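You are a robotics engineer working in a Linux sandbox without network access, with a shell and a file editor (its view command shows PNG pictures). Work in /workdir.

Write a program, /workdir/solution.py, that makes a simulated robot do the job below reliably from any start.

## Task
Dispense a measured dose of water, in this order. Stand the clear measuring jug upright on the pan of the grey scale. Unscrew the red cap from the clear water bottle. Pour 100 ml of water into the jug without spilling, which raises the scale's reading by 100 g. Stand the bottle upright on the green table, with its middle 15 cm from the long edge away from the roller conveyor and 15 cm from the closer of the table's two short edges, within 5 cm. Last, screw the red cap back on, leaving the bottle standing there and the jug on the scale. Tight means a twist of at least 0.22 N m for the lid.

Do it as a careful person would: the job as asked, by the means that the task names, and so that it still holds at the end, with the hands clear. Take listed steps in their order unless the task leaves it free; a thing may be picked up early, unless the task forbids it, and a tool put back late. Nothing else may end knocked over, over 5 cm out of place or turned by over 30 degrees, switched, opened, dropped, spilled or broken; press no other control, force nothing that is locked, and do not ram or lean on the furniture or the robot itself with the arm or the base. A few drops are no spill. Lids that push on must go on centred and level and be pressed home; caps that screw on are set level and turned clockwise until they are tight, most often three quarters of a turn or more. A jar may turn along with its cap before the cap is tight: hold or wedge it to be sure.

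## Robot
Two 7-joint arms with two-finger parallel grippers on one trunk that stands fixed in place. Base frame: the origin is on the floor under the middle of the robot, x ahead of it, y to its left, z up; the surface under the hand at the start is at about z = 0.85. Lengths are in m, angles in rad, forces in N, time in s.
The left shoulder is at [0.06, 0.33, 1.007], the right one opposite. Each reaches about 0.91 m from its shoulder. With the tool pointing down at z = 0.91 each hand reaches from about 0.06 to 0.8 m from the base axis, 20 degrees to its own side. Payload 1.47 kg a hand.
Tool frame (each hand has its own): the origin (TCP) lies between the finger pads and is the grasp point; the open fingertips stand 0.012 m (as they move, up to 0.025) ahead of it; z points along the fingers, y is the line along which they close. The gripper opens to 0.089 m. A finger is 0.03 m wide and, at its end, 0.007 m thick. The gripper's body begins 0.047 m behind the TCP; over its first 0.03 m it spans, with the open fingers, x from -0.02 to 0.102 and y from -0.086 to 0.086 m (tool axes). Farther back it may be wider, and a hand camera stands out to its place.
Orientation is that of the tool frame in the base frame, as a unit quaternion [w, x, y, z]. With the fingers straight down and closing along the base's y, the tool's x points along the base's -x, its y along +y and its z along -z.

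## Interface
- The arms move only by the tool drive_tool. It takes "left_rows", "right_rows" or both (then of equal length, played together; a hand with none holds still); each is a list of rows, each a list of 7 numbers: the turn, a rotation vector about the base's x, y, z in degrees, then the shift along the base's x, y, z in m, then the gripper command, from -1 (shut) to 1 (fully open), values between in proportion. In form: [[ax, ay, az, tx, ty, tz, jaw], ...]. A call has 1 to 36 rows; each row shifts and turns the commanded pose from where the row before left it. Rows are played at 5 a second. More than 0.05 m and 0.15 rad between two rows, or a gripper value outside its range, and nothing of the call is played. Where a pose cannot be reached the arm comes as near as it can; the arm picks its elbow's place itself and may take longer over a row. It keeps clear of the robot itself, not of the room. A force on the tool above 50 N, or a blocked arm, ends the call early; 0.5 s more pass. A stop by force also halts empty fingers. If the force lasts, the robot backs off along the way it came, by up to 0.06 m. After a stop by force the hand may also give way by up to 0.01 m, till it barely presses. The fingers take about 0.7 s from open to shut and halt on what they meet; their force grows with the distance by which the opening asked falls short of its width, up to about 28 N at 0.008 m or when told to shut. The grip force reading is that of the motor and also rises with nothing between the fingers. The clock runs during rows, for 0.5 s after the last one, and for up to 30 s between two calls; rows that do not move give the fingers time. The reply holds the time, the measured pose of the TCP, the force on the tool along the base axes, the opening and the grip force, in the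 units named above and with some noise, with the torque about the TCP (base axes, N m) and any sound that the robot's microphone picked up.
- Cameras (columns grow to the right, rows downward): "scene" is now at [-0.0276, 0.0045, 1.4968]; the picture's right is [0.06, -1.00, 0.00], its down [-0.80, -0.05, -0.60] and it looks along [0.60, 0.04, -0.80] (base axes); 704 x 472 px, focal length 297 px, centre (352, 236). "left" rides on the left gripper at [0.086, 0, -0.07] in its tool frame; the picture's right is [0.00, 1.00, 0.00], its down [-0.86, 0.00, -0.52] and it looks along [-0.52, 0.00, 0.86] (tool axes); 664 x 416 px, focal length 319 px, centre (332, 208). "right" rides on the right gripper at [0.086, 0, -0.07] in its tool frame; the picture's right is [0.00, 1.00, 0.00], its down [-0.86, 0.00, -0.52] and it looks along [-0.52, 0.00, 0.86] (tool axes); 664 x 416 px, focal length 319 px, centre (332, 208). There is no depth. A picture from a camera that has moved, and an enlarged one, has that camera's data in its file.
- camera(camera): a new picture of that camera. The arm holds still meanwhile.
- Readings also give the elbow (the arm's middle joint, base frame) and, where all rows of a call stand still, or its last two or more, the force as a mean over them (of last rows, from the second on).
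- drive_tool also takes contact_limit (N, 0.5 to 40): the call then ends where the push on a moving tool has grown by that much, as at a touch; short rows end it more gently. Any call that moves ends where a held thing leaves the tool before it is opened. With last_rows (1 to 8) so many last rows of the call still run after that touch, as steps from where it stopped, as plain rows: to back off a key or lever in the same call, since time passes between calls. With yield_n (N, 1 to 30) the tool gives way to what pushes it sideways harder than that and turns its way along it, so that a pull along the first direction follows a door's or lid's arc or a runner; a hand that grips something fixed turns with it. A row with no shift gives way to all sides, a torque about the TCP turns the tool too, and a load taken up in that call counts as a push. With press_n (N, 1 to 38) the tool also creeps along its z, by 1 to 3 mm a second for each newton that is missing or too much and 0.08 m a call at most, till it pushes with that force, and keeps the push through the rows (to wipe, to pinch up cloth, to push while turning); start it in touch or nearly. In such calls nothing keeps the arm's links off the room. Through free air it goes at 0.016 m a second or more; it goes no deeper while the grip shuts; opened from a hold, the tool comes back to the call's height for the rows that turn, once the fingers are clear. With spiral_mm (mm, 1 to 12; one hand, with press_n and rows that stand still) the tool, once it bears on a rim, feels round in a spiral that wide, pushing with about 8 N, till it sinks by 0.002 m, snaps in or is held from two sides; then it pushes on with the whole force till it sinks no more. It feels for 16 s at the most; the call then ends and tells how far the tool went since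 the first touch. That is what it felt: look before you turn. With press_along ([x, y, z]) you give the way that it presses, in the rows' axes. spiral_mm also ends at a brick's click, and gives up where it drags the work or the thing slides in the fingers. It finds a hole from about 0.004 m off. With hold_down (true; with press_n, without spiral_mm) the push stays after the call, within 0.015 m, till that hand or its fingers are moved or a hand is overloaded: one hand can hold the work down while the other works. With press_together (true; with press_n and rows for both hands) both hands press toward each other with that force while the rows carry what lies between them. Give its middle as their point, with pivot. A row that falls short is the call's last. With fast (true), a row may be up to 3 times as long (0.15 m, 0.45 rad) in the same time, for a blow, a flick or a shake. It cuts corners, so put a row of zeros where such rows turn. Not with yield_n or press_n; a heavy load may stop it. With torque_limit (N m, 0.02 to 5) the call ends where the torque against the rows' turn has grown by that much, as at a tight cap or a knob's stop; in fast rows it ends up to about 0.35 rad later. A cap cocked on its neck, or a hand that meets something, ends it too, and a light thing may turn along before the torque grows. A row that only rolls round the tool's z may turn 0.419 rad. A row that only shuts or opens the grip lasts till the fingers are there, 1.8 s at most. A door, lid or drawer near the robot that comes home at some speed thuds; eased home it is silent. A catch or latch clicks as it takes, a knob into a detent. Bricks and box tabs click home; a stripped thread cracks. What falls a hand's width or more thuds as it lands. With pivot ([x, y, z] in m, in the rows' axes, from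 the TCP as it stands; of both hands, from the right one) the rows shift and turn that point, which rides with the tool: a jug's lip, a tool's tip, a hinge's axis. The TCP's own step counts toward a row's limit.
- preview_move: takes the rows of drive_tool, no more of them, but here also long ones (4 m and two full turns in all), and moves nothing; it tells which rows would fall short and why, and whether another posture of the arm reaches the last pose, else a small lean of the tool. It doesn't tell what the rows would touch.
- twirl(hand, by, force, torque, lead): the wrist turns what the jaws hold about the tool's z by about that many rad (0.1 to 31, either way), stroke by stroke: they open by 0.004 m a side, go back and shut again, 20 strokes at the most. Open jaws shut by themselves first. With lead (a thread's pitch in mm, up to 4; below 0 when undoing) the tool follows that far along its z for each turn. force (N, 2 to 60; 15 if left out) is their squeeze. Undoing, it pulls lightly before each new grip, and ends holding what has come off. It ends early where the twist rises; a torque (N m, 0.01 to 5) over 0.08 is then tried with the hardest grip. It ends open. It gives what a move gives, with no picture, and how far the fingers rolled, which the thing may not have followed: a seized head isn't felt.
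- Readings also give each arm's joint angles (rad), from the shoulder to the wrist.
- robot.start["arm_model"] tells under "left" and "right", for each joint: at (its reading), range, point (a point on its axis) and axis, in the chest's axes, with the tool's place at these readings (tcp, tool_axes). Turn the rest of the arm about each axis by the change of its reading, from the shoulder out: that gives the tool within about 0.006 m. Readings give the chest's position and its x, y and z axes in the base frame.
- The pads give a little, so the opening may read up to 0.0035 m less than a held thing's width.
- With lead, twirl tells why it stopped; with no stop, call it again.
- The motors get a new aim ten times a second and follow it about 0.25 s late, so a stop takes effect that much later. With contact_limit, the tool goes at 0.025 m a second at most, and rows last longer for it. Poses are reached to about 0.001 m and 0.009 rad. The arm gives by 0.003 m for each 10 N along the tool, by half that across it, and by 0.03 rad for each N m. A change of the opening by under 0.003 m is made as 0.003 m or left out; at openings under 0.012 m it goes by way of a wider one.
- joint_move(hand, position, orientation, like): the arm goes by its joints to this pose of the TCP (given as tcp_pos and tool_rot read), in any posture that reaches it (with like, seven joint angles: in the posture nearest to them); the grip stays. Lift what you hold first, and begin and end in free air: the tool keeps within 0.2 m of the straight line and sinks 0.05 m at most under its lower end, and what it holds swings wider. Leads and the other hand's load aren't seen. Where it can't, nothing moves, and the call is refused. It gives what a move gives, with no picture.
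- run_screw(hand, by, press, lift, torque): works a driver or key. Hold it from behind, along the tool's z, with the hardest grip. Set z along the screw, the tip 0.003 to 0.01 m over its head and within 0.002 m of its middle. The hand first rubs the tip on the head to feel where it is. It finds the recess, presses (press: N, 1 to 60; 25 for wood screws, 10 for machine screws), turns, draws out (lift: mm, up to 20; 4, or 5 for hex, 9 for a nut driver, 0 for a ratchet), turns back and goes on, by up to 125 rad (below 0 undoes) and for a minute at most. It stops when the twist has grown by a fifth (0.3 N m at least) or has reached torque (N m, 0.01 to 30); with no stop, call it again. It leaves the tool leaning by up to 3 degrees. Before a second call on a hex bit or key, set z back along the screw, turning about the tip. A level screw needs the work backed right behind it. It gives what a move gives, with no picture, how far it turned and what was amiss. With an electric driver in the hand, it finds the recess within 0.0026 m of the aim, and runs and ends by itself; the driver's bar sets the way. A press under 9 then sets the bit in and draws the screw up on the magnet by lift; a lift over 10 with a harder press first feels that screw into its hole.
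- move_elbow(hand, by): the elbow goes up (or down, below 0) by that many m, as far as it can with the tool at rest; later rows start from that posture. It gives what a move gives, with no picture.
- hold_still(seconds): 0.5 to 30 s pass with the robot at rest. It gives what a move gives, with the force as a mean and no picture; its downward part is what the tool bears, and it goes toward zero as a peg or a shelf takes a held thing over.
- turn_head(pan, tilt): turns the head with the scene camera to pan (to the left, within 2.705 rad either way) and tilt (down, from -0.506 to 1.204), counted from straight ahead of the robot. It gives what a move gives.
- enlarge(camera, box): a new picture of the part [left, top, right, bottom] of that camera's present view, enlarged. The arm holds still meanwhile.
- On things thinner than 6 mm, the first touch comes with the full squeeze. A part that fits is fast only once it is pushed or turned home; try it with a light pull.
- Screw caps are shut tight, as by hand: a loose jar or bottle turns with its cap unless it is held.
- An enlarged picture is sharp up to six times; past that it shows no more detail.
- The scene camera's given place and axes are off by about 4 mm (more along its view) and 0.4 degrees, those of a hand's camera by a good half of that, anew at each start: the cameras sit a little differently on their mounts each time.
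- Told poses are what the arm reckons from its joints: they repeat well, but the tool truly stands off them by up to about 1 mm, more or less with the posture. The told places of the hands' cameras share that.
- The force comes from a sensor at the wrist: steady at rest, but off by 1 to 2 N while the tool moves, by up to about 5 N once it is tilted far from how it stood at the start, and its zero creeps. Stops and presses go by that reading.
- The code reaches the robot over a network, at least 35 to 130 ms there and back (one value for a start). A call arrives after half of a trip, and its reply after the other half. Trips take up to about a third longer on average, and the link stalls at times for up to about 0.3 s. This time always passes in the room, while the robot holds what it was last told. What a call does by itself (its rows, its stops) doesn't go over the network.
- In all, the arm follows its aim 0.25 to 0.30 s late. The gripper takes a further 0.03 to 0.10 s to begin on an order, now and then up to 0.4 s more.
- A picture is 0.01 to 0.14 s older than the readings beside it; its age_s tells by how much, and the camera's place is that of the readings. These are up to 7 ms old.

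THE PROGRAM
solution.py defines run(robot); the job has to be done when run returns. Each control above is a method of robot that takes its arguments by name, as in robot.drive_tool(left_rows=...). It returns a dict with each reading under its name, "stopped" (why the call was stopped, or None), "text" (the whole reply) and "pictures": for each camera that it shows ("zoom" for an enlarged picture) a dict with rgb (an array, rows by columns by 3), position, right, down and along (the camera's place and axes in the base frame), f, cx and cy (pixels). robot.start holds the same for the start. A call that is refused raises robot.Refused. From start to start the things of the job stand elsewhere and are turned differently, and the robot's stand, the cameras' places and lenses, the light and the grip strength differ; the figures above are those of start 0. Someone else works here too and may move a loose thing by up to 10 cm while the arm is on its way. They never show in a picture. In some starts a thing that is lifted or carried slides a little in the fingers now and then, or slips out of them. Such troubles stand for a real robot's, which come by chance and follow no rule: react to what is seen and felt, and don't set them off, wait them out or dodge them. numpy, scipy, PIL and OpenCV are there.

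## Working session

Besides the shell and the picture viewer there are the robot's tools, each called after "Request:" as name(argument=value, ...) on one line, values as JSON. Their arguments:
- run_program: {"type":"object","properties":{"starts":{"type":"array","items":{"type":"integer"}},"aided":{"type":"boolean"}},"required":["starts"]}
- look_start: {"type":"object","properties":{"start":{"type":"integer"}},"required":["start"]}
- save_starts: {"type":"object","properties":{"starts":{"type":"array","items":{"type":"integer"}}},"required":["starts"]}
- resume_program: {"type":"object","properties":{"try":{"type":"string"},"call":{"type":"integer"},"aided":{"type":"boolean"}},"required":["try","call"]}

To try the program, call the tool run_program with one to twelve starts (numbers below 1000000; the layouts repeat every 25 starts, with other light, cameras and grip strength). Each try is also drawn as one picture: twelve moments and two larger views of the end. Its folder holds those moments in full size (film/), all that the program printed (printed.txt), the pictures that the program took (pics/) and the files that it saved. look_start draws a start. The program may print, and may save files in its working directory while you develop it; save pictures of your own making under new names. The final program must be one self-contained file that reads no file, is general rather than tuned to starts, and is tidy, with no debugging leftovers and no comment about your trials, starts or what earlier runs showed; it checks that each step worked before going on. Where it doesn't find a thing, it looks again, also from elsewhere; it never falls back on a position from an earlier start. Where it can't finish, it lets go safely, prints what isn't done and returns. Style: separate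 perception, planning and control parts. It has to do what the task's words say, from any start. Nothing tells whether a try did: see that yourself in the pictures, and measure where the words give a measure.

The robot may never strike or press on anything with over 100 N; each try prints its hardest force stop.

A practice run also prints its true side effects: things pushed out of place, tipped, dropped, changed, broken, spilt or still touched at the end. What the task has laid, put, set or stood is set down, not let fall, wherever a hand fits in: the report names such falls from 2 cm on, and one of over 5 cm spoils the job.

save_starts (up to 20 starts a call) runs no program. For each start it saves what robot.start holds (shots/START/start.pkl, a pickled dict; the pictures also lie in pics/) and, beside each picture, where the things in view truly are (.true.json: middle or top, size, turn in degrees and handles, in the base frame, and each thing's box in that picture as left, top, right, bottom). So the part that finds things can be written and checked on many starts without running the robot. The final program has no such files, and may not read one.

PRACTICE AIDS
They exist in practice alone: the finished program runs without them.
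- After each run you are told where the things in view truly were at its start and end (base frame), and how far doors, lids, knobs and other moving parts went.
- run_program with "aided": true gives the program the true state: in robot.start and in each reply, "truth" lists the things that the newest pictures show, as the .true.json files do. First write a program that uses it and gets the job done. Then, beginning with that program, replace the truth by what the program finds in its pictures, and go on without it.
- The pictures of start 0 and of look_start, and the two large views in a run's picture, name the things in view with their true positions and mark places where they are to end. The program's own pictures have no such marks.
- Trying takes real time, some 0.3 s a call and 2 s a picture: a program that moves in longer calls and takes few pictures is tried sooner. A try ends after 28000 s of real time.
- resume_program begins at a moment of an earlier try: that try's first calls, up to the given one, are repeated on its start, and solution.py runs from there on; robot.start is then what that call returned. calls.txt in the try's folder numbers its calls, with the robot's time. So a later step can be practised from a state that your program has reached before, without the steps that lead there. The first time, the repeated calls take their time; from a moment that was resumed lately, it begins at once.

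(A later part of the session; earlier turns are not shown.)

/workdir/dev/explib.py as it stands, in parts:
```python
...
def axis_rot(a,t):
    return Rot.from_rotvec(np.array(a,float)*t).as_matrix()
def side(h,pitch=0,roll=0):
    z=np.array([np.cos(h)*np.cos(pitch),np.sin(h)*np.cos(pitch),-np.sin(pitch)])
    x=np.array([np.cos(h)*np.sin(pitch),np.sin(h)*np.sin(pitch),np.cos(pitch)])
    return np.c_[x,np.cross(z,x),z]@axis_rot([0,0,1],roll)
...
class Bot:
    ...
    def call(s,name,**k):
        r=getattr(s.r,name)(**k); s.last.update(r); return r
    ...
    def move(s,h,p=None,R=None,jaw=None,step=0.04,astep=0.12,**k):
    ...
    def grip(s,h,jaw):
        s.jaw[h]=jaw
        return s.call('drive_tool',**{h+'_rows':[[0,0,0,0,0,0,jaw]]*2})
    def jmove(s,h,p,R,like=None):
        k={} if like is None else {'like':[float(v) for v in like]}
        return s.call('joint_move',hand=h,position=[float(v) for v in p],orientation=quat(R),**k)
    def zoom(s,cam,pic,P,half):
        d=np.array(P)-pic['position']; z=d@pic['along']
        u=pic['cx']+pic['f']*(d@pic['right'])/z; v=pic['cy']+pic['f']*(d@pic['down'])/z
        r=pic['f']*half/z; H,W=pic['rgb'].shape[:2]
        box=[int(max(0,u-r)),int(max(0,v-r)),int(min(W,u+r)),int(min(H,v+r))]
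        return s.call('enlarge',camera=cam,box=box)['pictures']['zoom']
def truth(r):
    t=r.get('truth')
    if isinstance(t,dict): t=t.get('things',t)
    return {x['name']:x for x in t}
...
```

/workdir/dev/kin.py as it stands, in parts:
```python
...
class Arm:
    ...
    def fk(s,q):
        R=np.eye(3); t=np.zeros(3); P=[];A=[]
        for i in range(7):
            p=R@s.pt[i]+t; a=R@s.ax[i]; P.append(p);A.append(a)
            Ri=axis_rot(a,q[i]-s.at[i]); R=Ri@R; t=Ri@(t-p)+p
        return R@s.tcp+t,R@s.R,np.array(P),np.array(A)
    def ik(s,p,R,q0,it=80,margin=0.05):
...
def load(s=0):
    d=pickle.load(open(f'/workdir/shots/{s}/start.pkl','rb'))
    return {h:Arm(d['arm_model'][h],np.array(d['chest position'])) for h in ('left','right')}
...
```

Request:
run_program(starts=[2], aided=true)

```text
start 2: the program ran to its end; ended at 12 s after 13 calls; force stops 0; side effects: none; picture: runs/005_start2/film.png
truly, at the start (base frame, m): measuring jug middle [0.405, 0.158, 0.922], turned 120.0 degrees; kitchen scale pan top [0.65, -0.048, 0.868], turned 180.0 degrees; deionised water bottle middle [0.457, -0.281, 0.971], turned 160.0 degrees; deburring table top [0.45, 0.08, 0.85], turned 180.0 degrees; lid middle [0.457, -0.281, 1.085], turned 160.0 degrees; kitchen scale tare button middle [0.595, 0.056, 0.869], slid to -0.0 (shut 0.0, open 0.002); kitchen scale middle [0.65, -0.03, 0.859], turned 180.0 degrees; silver tube sample middle [0.491, 0.348, 0.87], turned -83.0 degrees
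truly, at the end (base frame, m): measuring jug middle [0.405, 0.158, 0.922], turned 120.0 degrees; kitchen scale pan top [0.65, -0.048, 0.868], turned 180.0 degrees; deionised water bottle middle [0.457, -0.281, 0.971], turned 160.0 degrees; deburring table top [0.45, 0.08, 0.85], turned 180.0 degrees; lid middle [0.457, -0.281, 1.085], turned 160.0 degrees; kitchen scale tare button middle [0.595, 0.056, 0.869], slid to -0.0 (shut 0.0, open 0.002); kitchen scale middle [0.65, -0.03, 0.859], turned 180.0 degrees; abrasive disc middle [0.83, 0.265, 0.949], turned to 0.0 degrees (shut 0.0, open 360.0); silver tube sample middle [0.89, -0.135, 0.958], turned 180.0 degrees; silver tube sample middle [0.491, 0.348, 0.87], turned -83.0 degrees; deburrer switch middle [0.795, 0.39, 0.952], turned to 0.0 degrees (shut 0.0, open 60.0)
truly, parts that move: kitchen scale tare button slides from 0 (shut) to 2 (open) mm: -0 at the start, -0 to -0 on the way, -0 at the end; abrasive disc turns from 0 (shut) to 360 (open) degrees: 0 at the start, 0 to 0 on the way, 0 at the end; deburrer switch turns from 0 (shut) to 60 (open) degrees: 0 at the start, 0 to 0 on the way, 0 at the end
ht_ft_force: [-0.1, 0.1, 0.2]
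right_ft_torque: [-0.03, -0.01, 0.0]
right_grip_width: 0.0889
right_grip_force: 0.0
right_joint angles: [0.744, -0.398, -0.241, 1.267, -0.12, 2.258, -2.697]
right_elbow: [0.019, -0.3839, 1.2972]
left joints allow a turn about the tool's z of: [1.047, -6.283]
chest position: [-0.0, -0.0003, 1.007]
chest axes: [[1.0, 0.0, -0.0001], [0.0, 1.0, 0.0002], [0.0001, -0.0002, 1.0]]
head pan, tilt: [0.164, 0.794]
dict_keys(['stopped', 'text', 'time_s', 'left_tcp_pos', 'left_tool_rot', 'left_ft_force', 'left_ft_torque', 'left_grip_width', 'left_grip_force', 'left_joint angles', 'left_elbow', 'right_tcp_pos', 'right_tool_rot', 'right_ft_force', 'right_ft_torque', 'right_grip_width', 'right_grip_force', 'right_joint angles', 'right_elbow', "left joints allow a turn about the tool's z of", 'chest position', 'chest axes', 'head pan, tilt', 'truth', 'pictures']) dict_keys([])
4.9
6.1 dict_keys([])
taken {'position': array([-0.0229,  0.0002,  1.5031]), 'right': array([ 0.0018, -1.    ,  0.    ]), 'down': array([-0.7502, -0.0014, -0.6612]), 'along': array([ 0.6612,  0.0012, -0.7502]), 'f': 306.0, 'cx': 352.0, 'cy': 236.0, 'age_s': 0.025, 'rgb': (472, 704, 3)}
{'position': array([-0.0229,  0.0002,  1.5031]), 'right': array([ 0.0018, -1.    ,  0.    ]), 'down': array([-0.7502, -0.0014, -0.6612]), 'along': array([ 0.6612,  0.0012, -0.7502]), 'f': 1213.8, 'cx': 619.7, 'cy': 130.9, 'age_s': 0.028, 'rgb': (472, 704, 3)} 6.1
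{'position': array([-0.0229,  0.0002,  1.5031]), 'right': array([ 0.0018, -1.    ,  0.    ]), 'down': array([-0.7503, -0.0014, -0.6612]), 'along': array([ 0.6612,  0.0012, -0.7503]), 'f': 1128.4, 'cx': -90.5, 'cy': 250.8, 'age_s': 0.042, 'rgb': (472, 704, 3)} 6.1
{'position': array([-0.0229,  0.0002,  1.5031]), 'right': array([ 0.0018, -1.    ,  0.    ]), 'down': array([-0.7503, -0.0014, -0.6612]), 'along': array([ 0.6611,  0.0012, -0.7503]), 'f': 1362.6, 'cx': 280.8, 'cy': 365.1, 'age_s': 0.022, 'rgb': (472, 704, 3)} 6.1
{'position': array([-0.0229,  0.0002,  1.5031]), 'right': array([ 0.0018, -1.    ,  0.    ]), 'down': array([-0.7503, -0.0014, -0.6612]), 'along': array([ 0.6611,  0.0012, -0.7503]), 'f': 3611.0, 'cx': 576.2, 'cy': 578.2, 'age_s': 0.026, 'rgb': (472, 704, 3)} 6.1
{'position': array([0.5024, 0.0574, 1.2213]), 'right': array([ 0.0009,  1.    , -0.0023]), 'down': array([0.8537, 0.0004, 0.5208]), 'along': array([ 0.5208, -0.0024, -0.8537]), 'f': 1563.3, 'cx': 336.9, 'cy': 450.3, 'age_s': 0.029, 'rgb': (416, 664, 3)}
```

```bash
cd /workdir/runs/005_start2; ls . pics film; head -c 1500 printed.txt; cat calls.txt | cut -c1-200; cat > /workdir/dev/mont.py <<'EOF'
import sys
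from PIL import Image
cols=int(sys.argv[1]); sc=float(sys.argv[2]); fs=sys.argv[3:]
ims=[Image.open(f).convert('RGB') for f in fs]
ims=[i.resize((int(i.width*sc),int(i.height*sc)),Image.LANCZOS) if sc!=1 else i for i in ims]
W=max(i.width for i in ims);H=max(i.height for i in ims)
M=Image.new('RGB',(W*cols,H*((len(ims)+cols-1)//cols)))
for k,i in enumerate(ims): M.paste(i,((k%cols)*W,(k//cols)*H))
M.save('/workdir/pics/t.png')
EOF
python3 /workdir/dev/mont.py 2 1 $(ls pics/*.png | tail -8)
```

```text
.:
calls.txt
film
film.png
pics
printed.txt
solution.py

film:
00_0s.png
01_0s.png
02_6s.png
03_6s.png
04_6s.png
05_6s.png
06_6s.png
07_12s.png
08_12s.png
09_12s.png
10_12s.png
11_12s.png

pics:
000_left.json
000_left.png
000_right.json
000_right.png
000_scene.json
000_scene.png
005_scene.json
005_scene.png
006_zoom.json
006_zoom.png
007_zoom.json
007_zoom.png
008_zoom.json
008_zoom.png
009_zoom.json
009_zoom.png
011_left.json
011_left.png
014_left.json
014_left.png
015_zoom.json
015_zoom.png
/workdir/runs/005_start2 ['.link', 'solution.py', 'printed.txt', 'pics'] dict_keys(['stopped', 'text', 'time_s', 'left_tcp_pos', 'left_tool_rot', 'left_ft_force', 'left_ft_torque', 'left_grip_width', 'left_grip_force', 'left_joint angles', 'left_elbow', 'right_tcp_pos', 'right_tool_rot', 'right_ft_force', 'right_ft_torque', 'right_grip_width', 'right_grip_force', 'right_joint angles', 'right_elbow', 'chest position', 'chest axes', 'head pan, tilt', 'truth', 'pictures', 'arm_model']) ['Refused', 'start']
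time_s: 2.6
left_tcp_pos: [0.3006, 0.4003, 1.2491]
left_tool_rot: [0.0, 0.001, 1.0, -0.001]
left_ft_force: [0.3, -0.5, 0.0]
left_ft_torque: [0.05, 0.04, 0.0]
left_grip_width: 0.0889
left_grip_force: 0.1
left_joint angles: [0.503, -0.627, -0.375, 1.679, -0.243, 2.044, -3.061]
left_elbow: [-0.0469, 0.411, 1.2731]
right_tcp_pos: [0.2869, -0.2675, 1.3269]
right_tool_rot: [0.0, 0.001, 1.0, 0.0]
right_ft_force: [-0.1, 0.1, 0.2]
right_ft_torque: [-0.03, -0.01, 0.0]
right_grip_width: 0.0889
right_grip_force: 0.0
right_joint angles: [0.744, -0.398, -0.241, 1.267, -0.12, 2.258, -2.697]
right_elbow: [0.019, -0.3839, 1.2972]
left joints allow a turn about the tool's z of: [1.047, -6.283]
chest position: [-0.0, -0.0003, 1.007]
chest axes: [[1.0, 0.0, -0.0001], [0.0, 1.0, 0.0002], [0.0001, -0.0002, 1.0]]
head pan, tilt: [0.164, 0.794]
dict_keys(['stopped', 'text', 'time_s', 'left_tcp_pos', 'left_tool_rot', 'left_ft_force', 'left_ft_torque', 'left_grip_width', 'left_grip_force', 'left_joint 1 2.6 s drive_tool
2 4.9 s drive_tool
3 6.1 s turn_head
4 6.2 s camera
5 6.2 s enlarge
6 6.3 s enlarge
7 6.4 s enlarge
8 6.5 s enlarge
9 9.2 s drive_tool
10 9.3 s camera
11 12.2 s drive_tool
12 12.3 s camera
13 12.3 s enlarge
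```

View /workdir/pics/t.png

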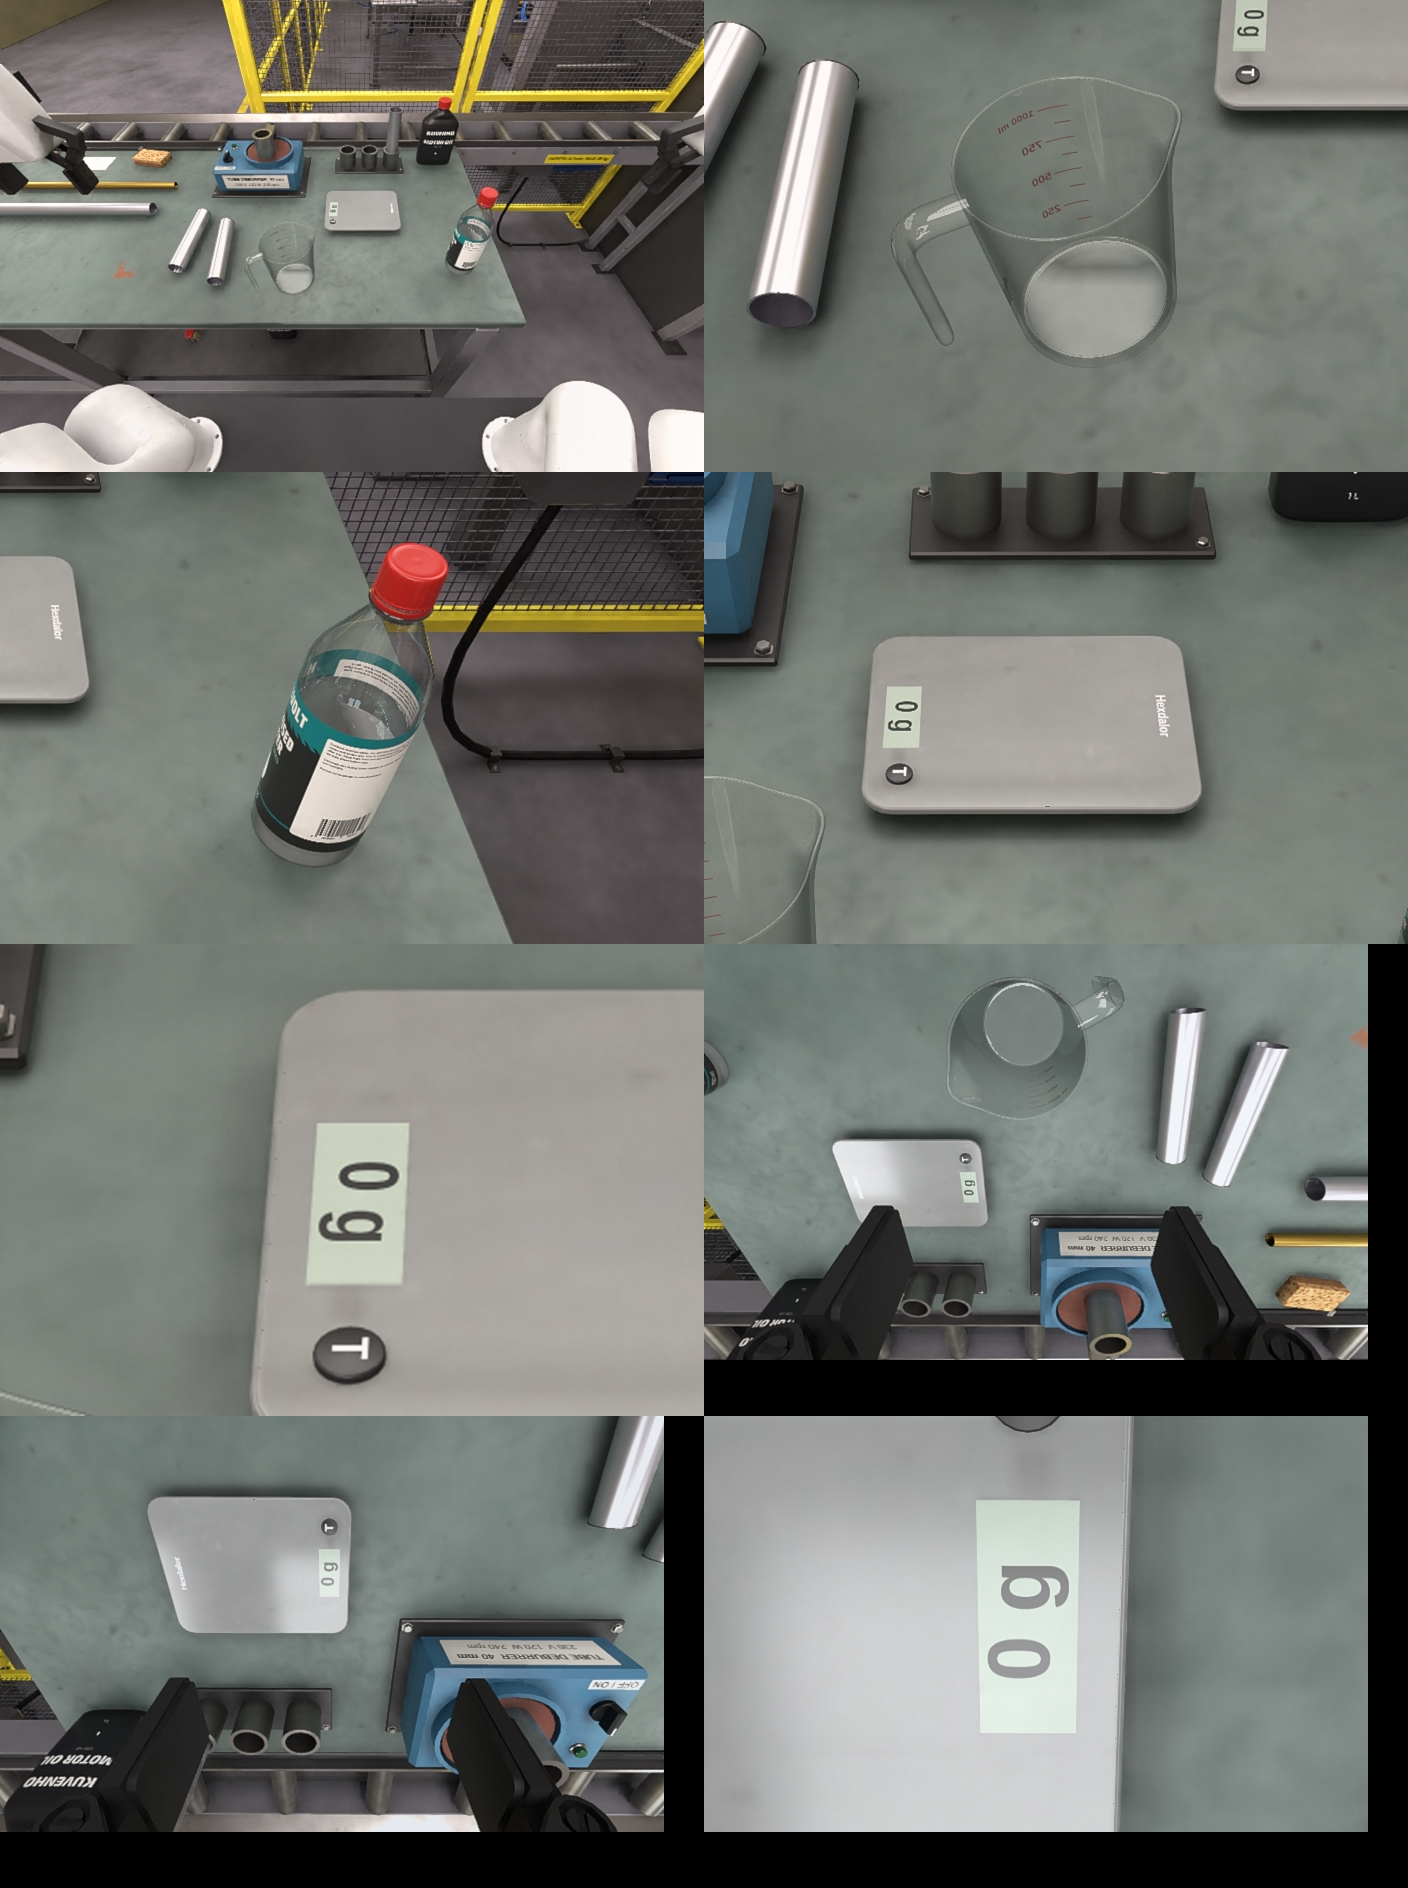

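```bash
cd /workdir && cat > dev/vis.py <<'EOF'
import numpy as np, json, cv2
np.set_printoptions(precision=4,suppress=True,linewidth=170)
def loadpic(path):
    d=json.load(open(path[:-4]+'.json'))
    p={k:(np.array(v) if isinstance(v,list) else v) for k,v in d.items()}
    p['rgb']=cv2.imread(path)[:,:,::-1].copy(); return p
def proj(p,P):
    d=np.asarray(P,float)-p['position']; z=d@p['along']
    return np.stack([p['cx']+p['f']*(d@p['right'])/z,p['cy']+p['f']*(d@p['down'])/z],-1)
def ray(p,uv):
    uv=np.asarray(uv,float)
    return p['along']+((uv[...,:1]-p['cx'])*p['right']+(uv[...,1:]-p['cy'])*p['down'])/p['f']
def onz(p,uv,z):
    r=ray(p,uv); return p['position']+r*((z-p['position'][2])/r[...,2:])
def ortho(p,c,half,res,z):
    n=int(2*half/res); g=(np.arange(n)-n/2+0.5)*res
    X,Y=np.meshgrid(c[0]-g,c[1]-g,indexing='ij')
    uv=(proj(p,np.stack([X,Y,np.full_like(X,z)],-1))-0.5).astype(np.float32)
    return cv2.remap(p['rgb'],uv[...,0],uv[...,1],cv2.INTER_LINEAR)
def grid(im,step,color=(255,255,0)):
    im=im.copy(); n=im.shape[0]; 
    for k in range(-20,21):
        x=int(n/2+k*step)
        for j in range(-20,21):
            y=int(n/2+j*step)
            if 0<=x<n and 0<=y<n: cv2.circle(im,(x,y),2 if (k%5 or j%5) else 4,color,-1)
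    return im
def save(im,name='t'): cv2.imwrite(f'/workdir/pics/{name}.png',np.ascontiguousarray(im[:,:,::-1]))
EOF
cat > dev/t2.py <<'EOF'
from vis import *
D='/workdir/runs/005_start2/pics/'
a=loadpic(D+'006_zoom.png'); b=loadpic(D+'011_left.png'); s=loadpic(D+'008_zoom.png'); l=loadpic(D+'014_left.png')
c=[0.405,0.158]
r1=[grid(ortho(p,c,0.125,0.0004,z),25) for p,z in ((a,0.995),(b,0.995),(a,0.853))]
r2=[grid(ortho(p,cc,0.125,0.0004,z),25) for p,cc,z in ((b,c,0.853),(s,[0.65,-0.03],0.868),(l,[0.65,-0.03],0.868))]
save(np.vstack([np.hstack(r1),np.hstack(r2)]))
EOF
cd dev; python3 t2.py
```

```text
(no output)
```

View /workdir/pics/t.png

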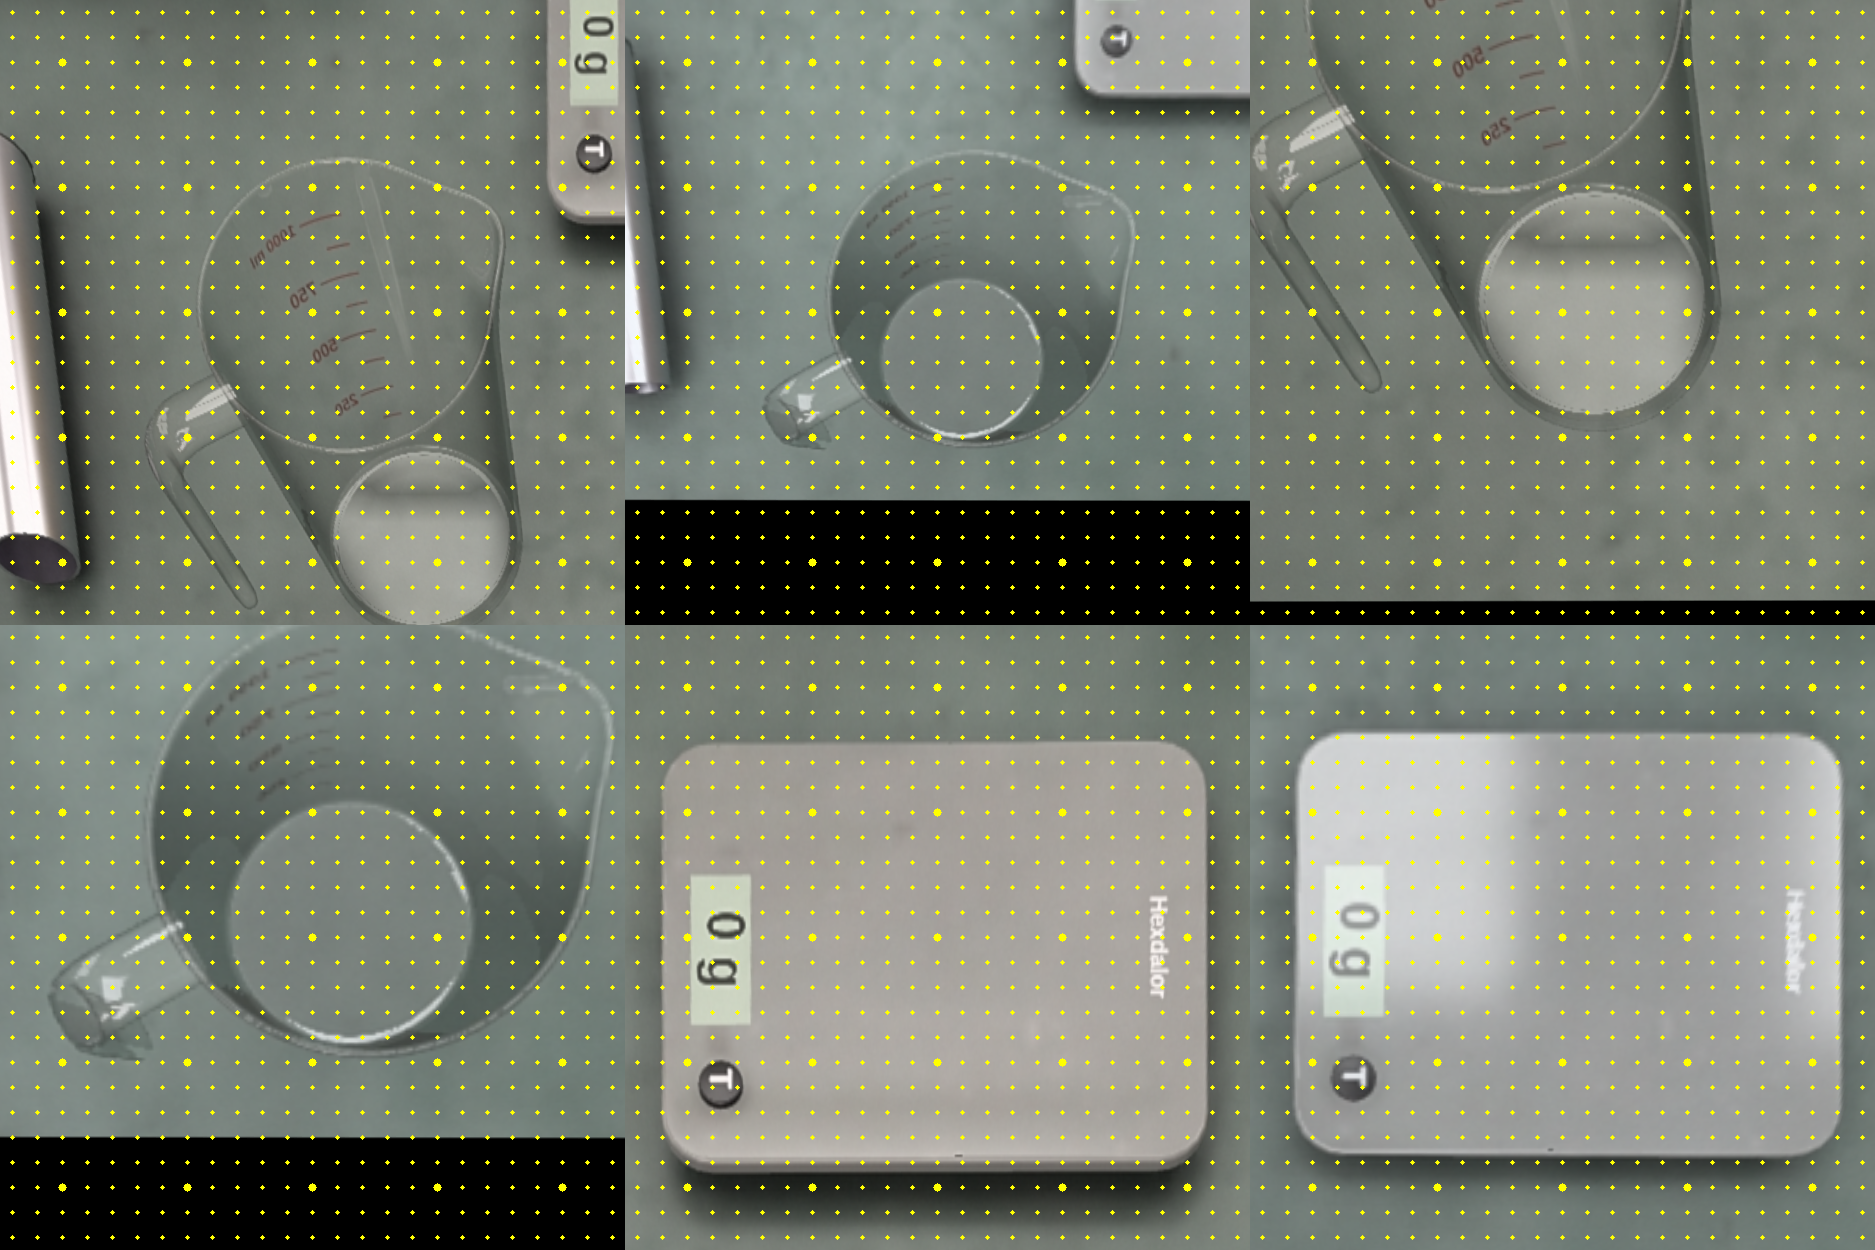

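```bash
cd /workdir && sed -n '/^class Arm/,/^def load/p' dev/kin.py | sed '$d' > dev/armlib.py && cat > dev/e2.py <<'EOF'
def best_q(arm,p,R,seed):
    q,ok=arm.ik(np.array(p),R,seed); print('ik',ok,q,'J6',arm.fk(q)[2][5]); return q
def show(b,h): 
    l=b.last; print(h,l['time_s'],l[h+'_tcp_pos'],l[h+'_joint angles'],'F',l[h+'_ft_force'],'T',l[h+'_ft_torque'],'w',l[h+'_grip_width'],l[h+'_grip_force'],l['stopped'])
def pinch(axis,az,lean,zrim,depth=0.018):
    n=np.array([np.cos(az),np.sin(az),0]); up=np.array([0,0,1.]); fl=np.radians(4.2)
    y=n*np.cos(fl)-up*np.sin(fl); w=up*np.cos(fl)+n*np.sin(fl)
    t=np.cross(w,y)
    sgn=np.sign(lean) if lean else 1
    z=-w*np.cos(lean)+t*np.sin(lean); y=y*sgn
    R=np.c_[np.cross(y,z),y,z]
    if R[2,0]<0: R=R@np.diag([-1,-1,1])
    return np.r_[axis,zrim]+n*0.0575+z*depth/np.cos(lean),R
def run(robot):
    b=Bot(robot); T=truth(robot.start)
    A={h:Arm(robot.start['arm_model'][h],np.array(robot.start['chest position'])) for h in ('left','right')}
    J=T['measuring jug']; yaw=np.radians(J['yaw']); ax=np.array(J['centre'][:2])-0.0155*np.array([np.cos(yaw),np.sin(yaw)])
    bot=np.array(T['deionised water bottle']['centre']); pan=np.array(T['kitchen scale pan']['top'])
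    b.move('right',[0.3,-0.45,1.25]); b.call('turn_head',pan=0.0,tilt=0.85)
    az=yaw-np.radians(80)
    p,R=pinch(ax,az,np.radians(-25),0.995); print(p,R)
    q=best_q(A['left'],p+[0,0,0.15],R,[0.5,0,0,1.5,0,1,0])
    r=b.jmove('left',p+[0,0,0.15],R,q); show(b,'left'); print(r['text'][-300:])
    b.move('left',p+[0,0,0.06],R,jaw=-0.1); show(b,'left')
    b.call('camera',camera='left')
    b.move('left',p,R,step=0.01,contact_limit=6); show(b,'left')
    b.grip('left',-1); show(b,'left')
    b.call('camera',camera='left'); sc=b.call('camera',camera='scene')['pictures']['scene']; b.zoom('scene',sc,p,0.2); print(truth(b.last)['measuring jug'])
    b.move('left',p+[0,0,0.05],R,step=0.015); b.call('hold_still',seconds=1); show(b,'left')
    b.call('camera',camera='left'); print(truth(b.last)['measuring jug'])
    dy=np.radians(10); Z=axis_rot([0,0,1],dy)
    p2=np.r_[pan[:2],0.018]+Z@(p-np.r_[ax,0]); R2=Z@R
    b.move('left',p2+[0,0,0.03],R2,step=0.02); show(b,'left')
    b.call('camera',camera='left'); print(truth(b.last)['measuring jug'])
    b.move('left',p2+[0,0,-0.005],R2,step=0.003,contact_limit=3); show(b,'left')
    b.grip('left',-0.1); show(b,'left')
    b.move('left',p2+[0,0,0.1],R2,step=0.02); show(b,'left')
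    b.call('camera',camera='left'); print(truth(b.last)['measuring jug'])
    b.grip('left',1)
    R=side(np.radians(-90),0,np.pi); p=np.array([0.45,0.05,1.15])
    q=best_q(A['left'],p,R,[0.5,0,0,2,2,1.2,0])
    b.move('left',[0.5,0.1,1.15]); 
    b.jmove('left',p,R,q); show(b,'left')
    sc=b.call('camera',camera='scene')['pictures']['scene']; b.zoom('scene',sc,p+[0,0.12,0],0.2)
    R=side(np.radians(-90),0,np.pi/2); b.move('left',p,R); show(b,'left')
    sc=b.call('camera',camera='scene')['pictures']['scene']; b.zoom('scene',sc,p+[0,0.12,0],0.2)
    b.zoom('scene',sc,pan+[0,0.104,0],0.06)
EOF
cat dev/explib.py dev/armlib.py dev/e2.py > solution.py
```

```text
(no output)
```

Request:
run_program(starts=[2], aided=true)

```text
start 2: the program ran to its end; ended at 35 s after 28 calls; force stops 0; side effects: none; picture: runs/006_start2/film.png
truly, at the start (base frame, m): measuring jug middle [0.405, 0.158, 0.922], turned 120.0 degrees; kitchen scale pan top [0.65, -0.048, 0.868], turned 180.0 degrees; deionised water bottle middle [0.457, -0.281, 0.971], turned 160.0 degrees; deburring table top [0.45, 0.08, 0.85], turned 180.0 degrees; lid middle [0.457, -0.281, 1.085], turned 160.0 degrees; kitchen scale tare button middle [0.595, 0.056, 0.869], slid to -0.0 (shut 0.0, open 0.002); kitchen scale middle [0.65, -0.03, 0.859], turned 180.0 degrees; silver tube sample middle [0.491, 0.348, 0.87], turned -83.0 degrees
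truly, at the end (base frame, m): measuring jug middle [0.648, -0.046, 0.94], turned 142.0 degrees; kitchen scale pan top [0.65, -0.048, 0.868], turned 180.0 degrees; deionised water bottle middle [0.457, -0.281, 0.971], turned 160.0 degrees; deburring table top [0.45, 0.08, 0.85], turned 180.0 degrees; lid middle [0.457, -0.281, 1.085], turned 160.0 degrees; kitchen scale tare button middle [0.595, 0.056, 0.869], slid to -0.0 (shut 0.0, open 0.002); kitchen scale middle [0.65, -0.03, 0.859], turned 180.0 degrees; silver tube sample middle [0.491, 0.348, 0.87], turned -83.0 degrees
truly, parts that move: kitchen scale tare button slides from 0 (shut) to 2 (open) mm: -0 at the start, -0 to -0 on the way, -0 at the end; abrasive disc turns from 0 (shut) to 360 (open) degrees: 0 at the start, 0 to 0 on the way, 0 at the end; deburrer switch turns from 0 (shut) to 60 (open) degrees: 0 at the start, 0 to 0 on the way, 0 at the end
] T [0.14, -0.06, 0.04] w 0.0395 0.1 None
left 10.6 [0.4613, 0.174, 0.9764] [0.468, -0.354, -0.199, 2.484, 0.368, 0.709, -0.834] F [-0.5, -0.5, 0.7] T [0.13, -0.05, 0.02] w 0.0395 0.0 None
left 12.0 [0.4612, 0.174, 0.9762] [0.466, -0.354, -0.197, 2.487, 0.367, 0.705, -0.834] F [-0.4, -0.7, 0.6] T [0.19, -0.13, 0.04] w 0.0073 27.9 None
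{'name': 'measuring jug', 'centre': [0.411, 0.146, 0.924], 'size': [0.173, 0.12, 0.145], 'yaw': 132.0, 'tilt': 1, 'foot_top_z': [0.85, 0.998], 'handles': [[0.357, 0.207, 0.931]]}
left 15.2 [0.4617, 0.1738, 1.0277] [0.442, -0.398, -0.18, 2.372, 0.311, 0.864, -0.759] F [-0.6, -0.2, -0.9] T [0.13, -0.14, 0.02] w 0.0073 27.6 None
{'name': 'measuring jug', 'centre': [0.411, 0.146, 0.976], 'size': [0.173, 0.12, 0.145], 'yaw': 132.0, 'tilt': 1, 'foot_top_z': [0.901, 1.05], 'handles': [[0.357, 0.207, 0.983]]}
left 18.8 [0.6926, -0.0101, 1.0253] [0.515, 0.559, -0.094, 1.257, 0.276, 0.934, -0.36] F [-0.5, -0.4, -0.4] T [0.17, -0.11, 0.02] w 0.0073 28.0 None
{'name': 'measuring jug', 'centre': [0.647, -0.046, 0.973], 'size': [0.173, 0.12, 0.145], 'yaw': 142.0, 'tilt': 1, 'foot_top_z': [0.899, 1.046], 'handles': [[0.584, 0.004, 0.98]]}
stopped stopped in row 12 (left hand): the force on the tool changed by as much as was asked; the commanded pose now lies on the row's line, as far along as the tool got
left 22.1 [0.6929, -0.0102, 0.994] [0.517, 0.569, -0.089, 1.332, 0.281, 0.848, -0.368] F [-0.2, -0.4, 0.7] T [0.14, -0.08, 0.01] w 0.0073 28.2 stopped in row 12 (left hand): the force on the tool changed by as much as was asked; the commanded pose now lies on the row's line, as far along as the tool got
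left 23.5 [0.6929, -0.0102, 0.994] [0.517, 0.569, -0.089, 1.332, 0.281, 0.848, -0.368] F [-0.3, -0.4, 0.6] T [0.09, -0.03, 0.02] w 0.0403 0.1 None
left 25.4 [0.6919, -0.0102, 1.0942] [0.492, 0.592, -0.086, 1.009, 0.246, 1.15, -0.307] F [-0.5, -0.6, 0.8] T [0.13, -0.05, 0.03] w 0.0403 0.0 None
{'name': 'measuring jug', 'centre': [0.648, -0.046, 0.94], 'size': [0.173, 0.12, 0.145], 'yaw': 142.0, 'tilt': 0, 'foot_top_z': [0.868, 1.013], 'handles': [[0.585, 0.004, 0.948]]}
ik True [ 0.3305 -0.1978 -0.2103  2.3175  1.6015  1.4435  1.0131] J6 [0.3856 0.2968 1.1904]
left 31.1 [0.45, 0.0507, 1.15] [0.353, -0.199, -0.232, 2.32, 1.599, 1.442, 1.011] F [-0.2, -1.7, 2.0] T [0.3, -0.02, -0.02] w 0.0889 0.0 None
left 34.6 [0.4497, 0.0496, 1.1499] [0.346, -0.201, -0.222, 2.32, 1.6, 1.436, 2.583] F [-0.4, -1.6, 2.1] T [0.31, -0.02, 0.02] w 0.0889 0.1 None
```

```bash
cd /workdir/runs/006_start2; head -12 printed.txt | cut -c1-260; ls pics/*.png | tr '\n' ' '; python3 /workdir/dev/mont.py 3 0.9 $(ls pics/*.png | tail -n +4 | grep -v scene)
```

```text
[0.4612 0.1743 0.977 ] [[ 0.6063 -0.764   0.2208]
 [-0.6744 -0.6411 -0.3664]
 [ 0.4215  0.0732 -0.9039]]
ik True [ 0.4503 -0.423  -0.1841  2.116   0.2481  1.1264 -0.658 ] J6 [0.3346 0.2754 1.3281]
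left 6.4 [0.4609, 0.1745, 1.127] [0.435, -0.421, -0.171, 2.114, 0.253, 1.131, -0.661] F [-0.4, -0.5, 0.8] T [0.13, -0.03, 0.03] w 0.0889 0.1 None
, 0.0]
right_grip_width: 0.0889
right_grip_force: 0.1
right_joint angles: [1.089, -0.843, -0.576, 1.592, -0.539, 2.229, -2.81]
right_elbow: [-0.0019, -0.5108, 1.235]
chest position: [-0.0001, -0.0001, 1.007]
chest axes: [[1.0, 0.0, 0.0], [0.0, 1.0, 0.0], [0.0, 0.0, 1.0]]
pics/000_left.png pics/000_right.png pics/000_scene.png pics/006_left.png pics/010_left.png pics/011_scene.png pics/012_zoom.png pics/015_left.png pics/018_left.png pics/023_left.png pics/028_scene.png pics/029_zoom.png pics/031_scene.png pics/032_zoom.png pics/033_zoom.png 
```

View /workdir/pics/t.png

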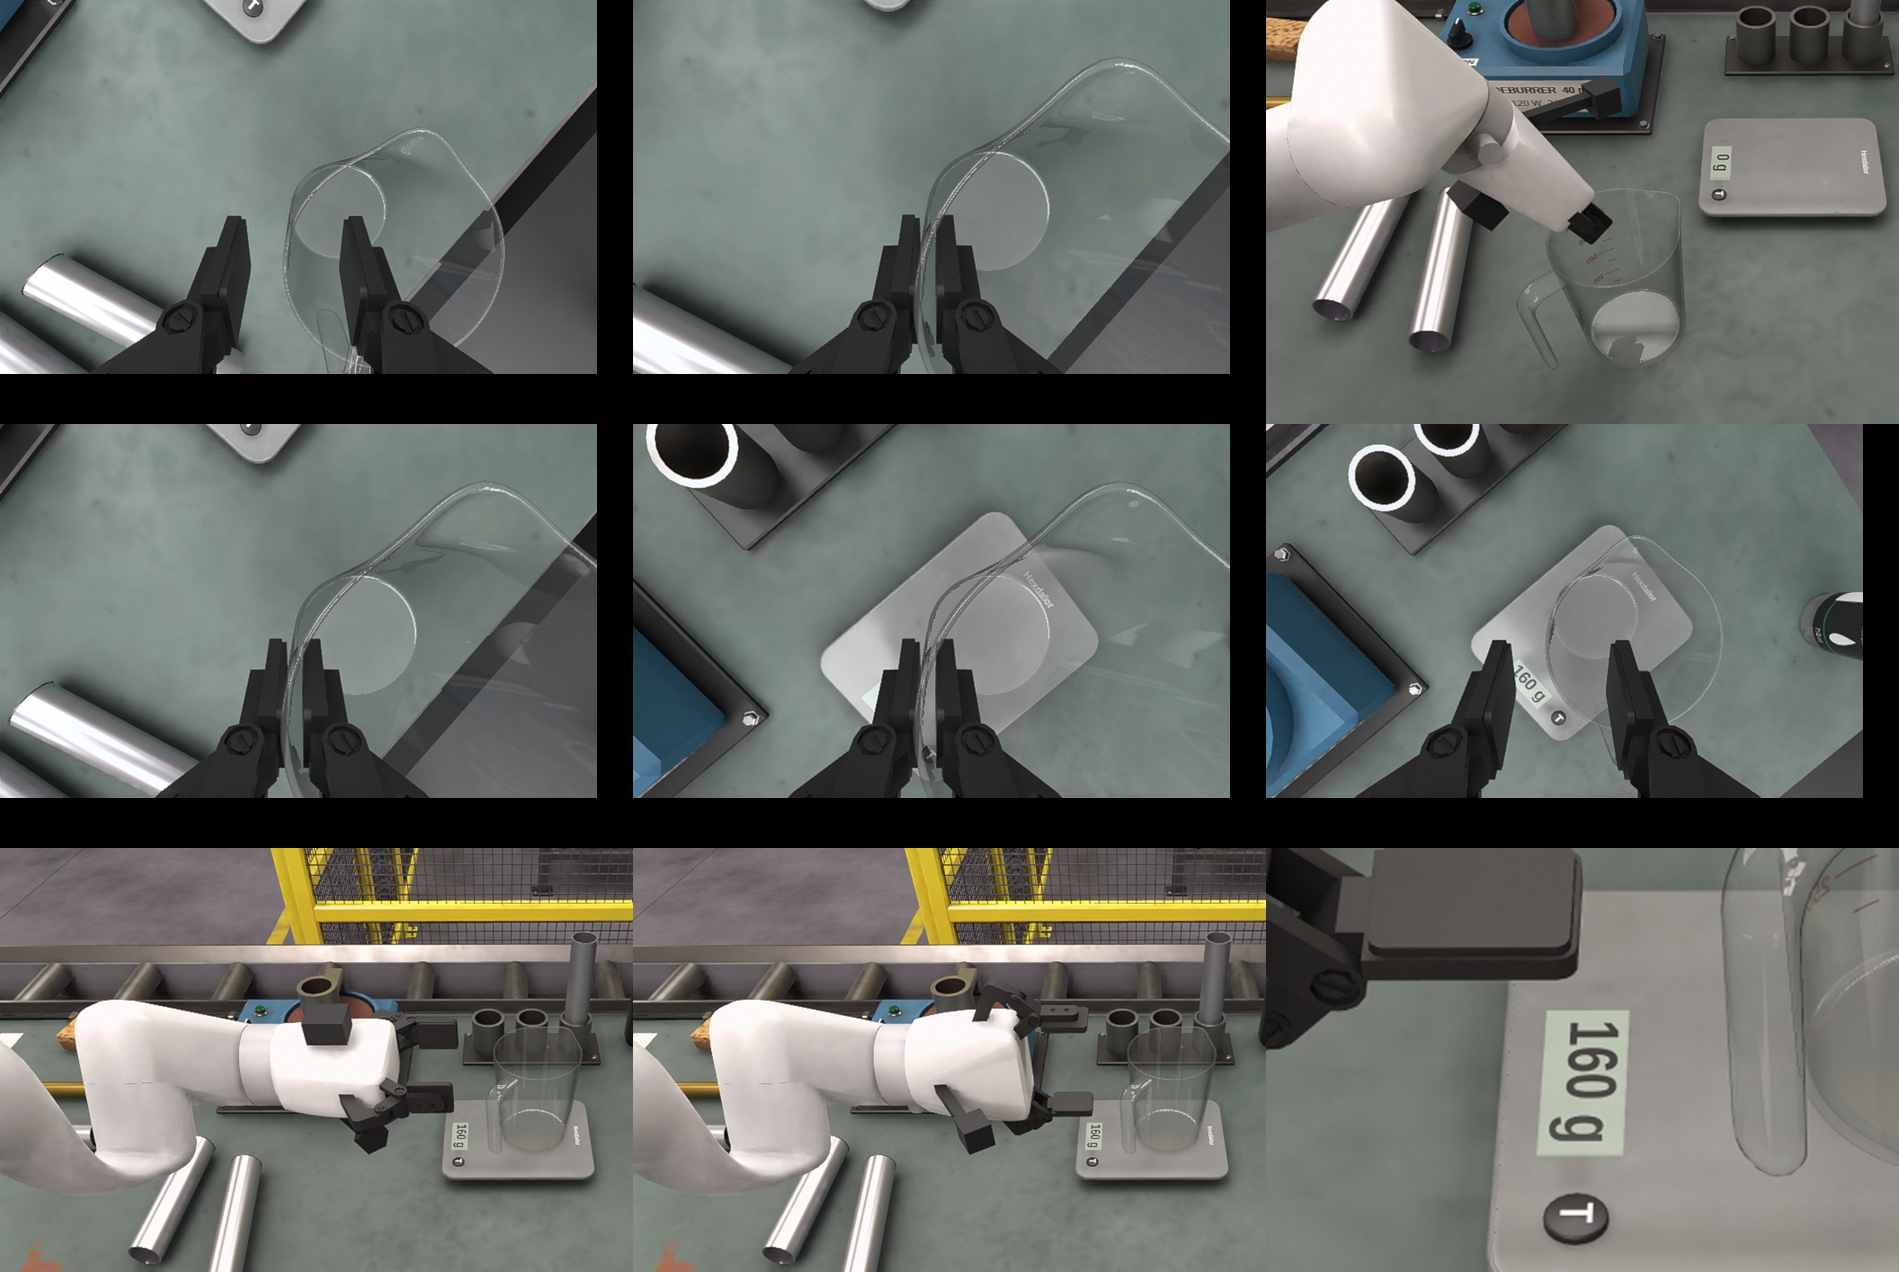

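```bash
cd /workdir/dev && cat > t3.py <<'EOF'
from vis import *
D='/workdir/runs/006_start2/pics/'
a=loadpic(D+'029_zoom.png'); b=loadpic(D+'032_zoom.png')
save(np.hstack([grid(ortho(p,[0.45,0.2],0.2,0.0005,1.15),20) for p in (a,b)]))
EOF
python3 t3.py
```

```text
(no output)
```

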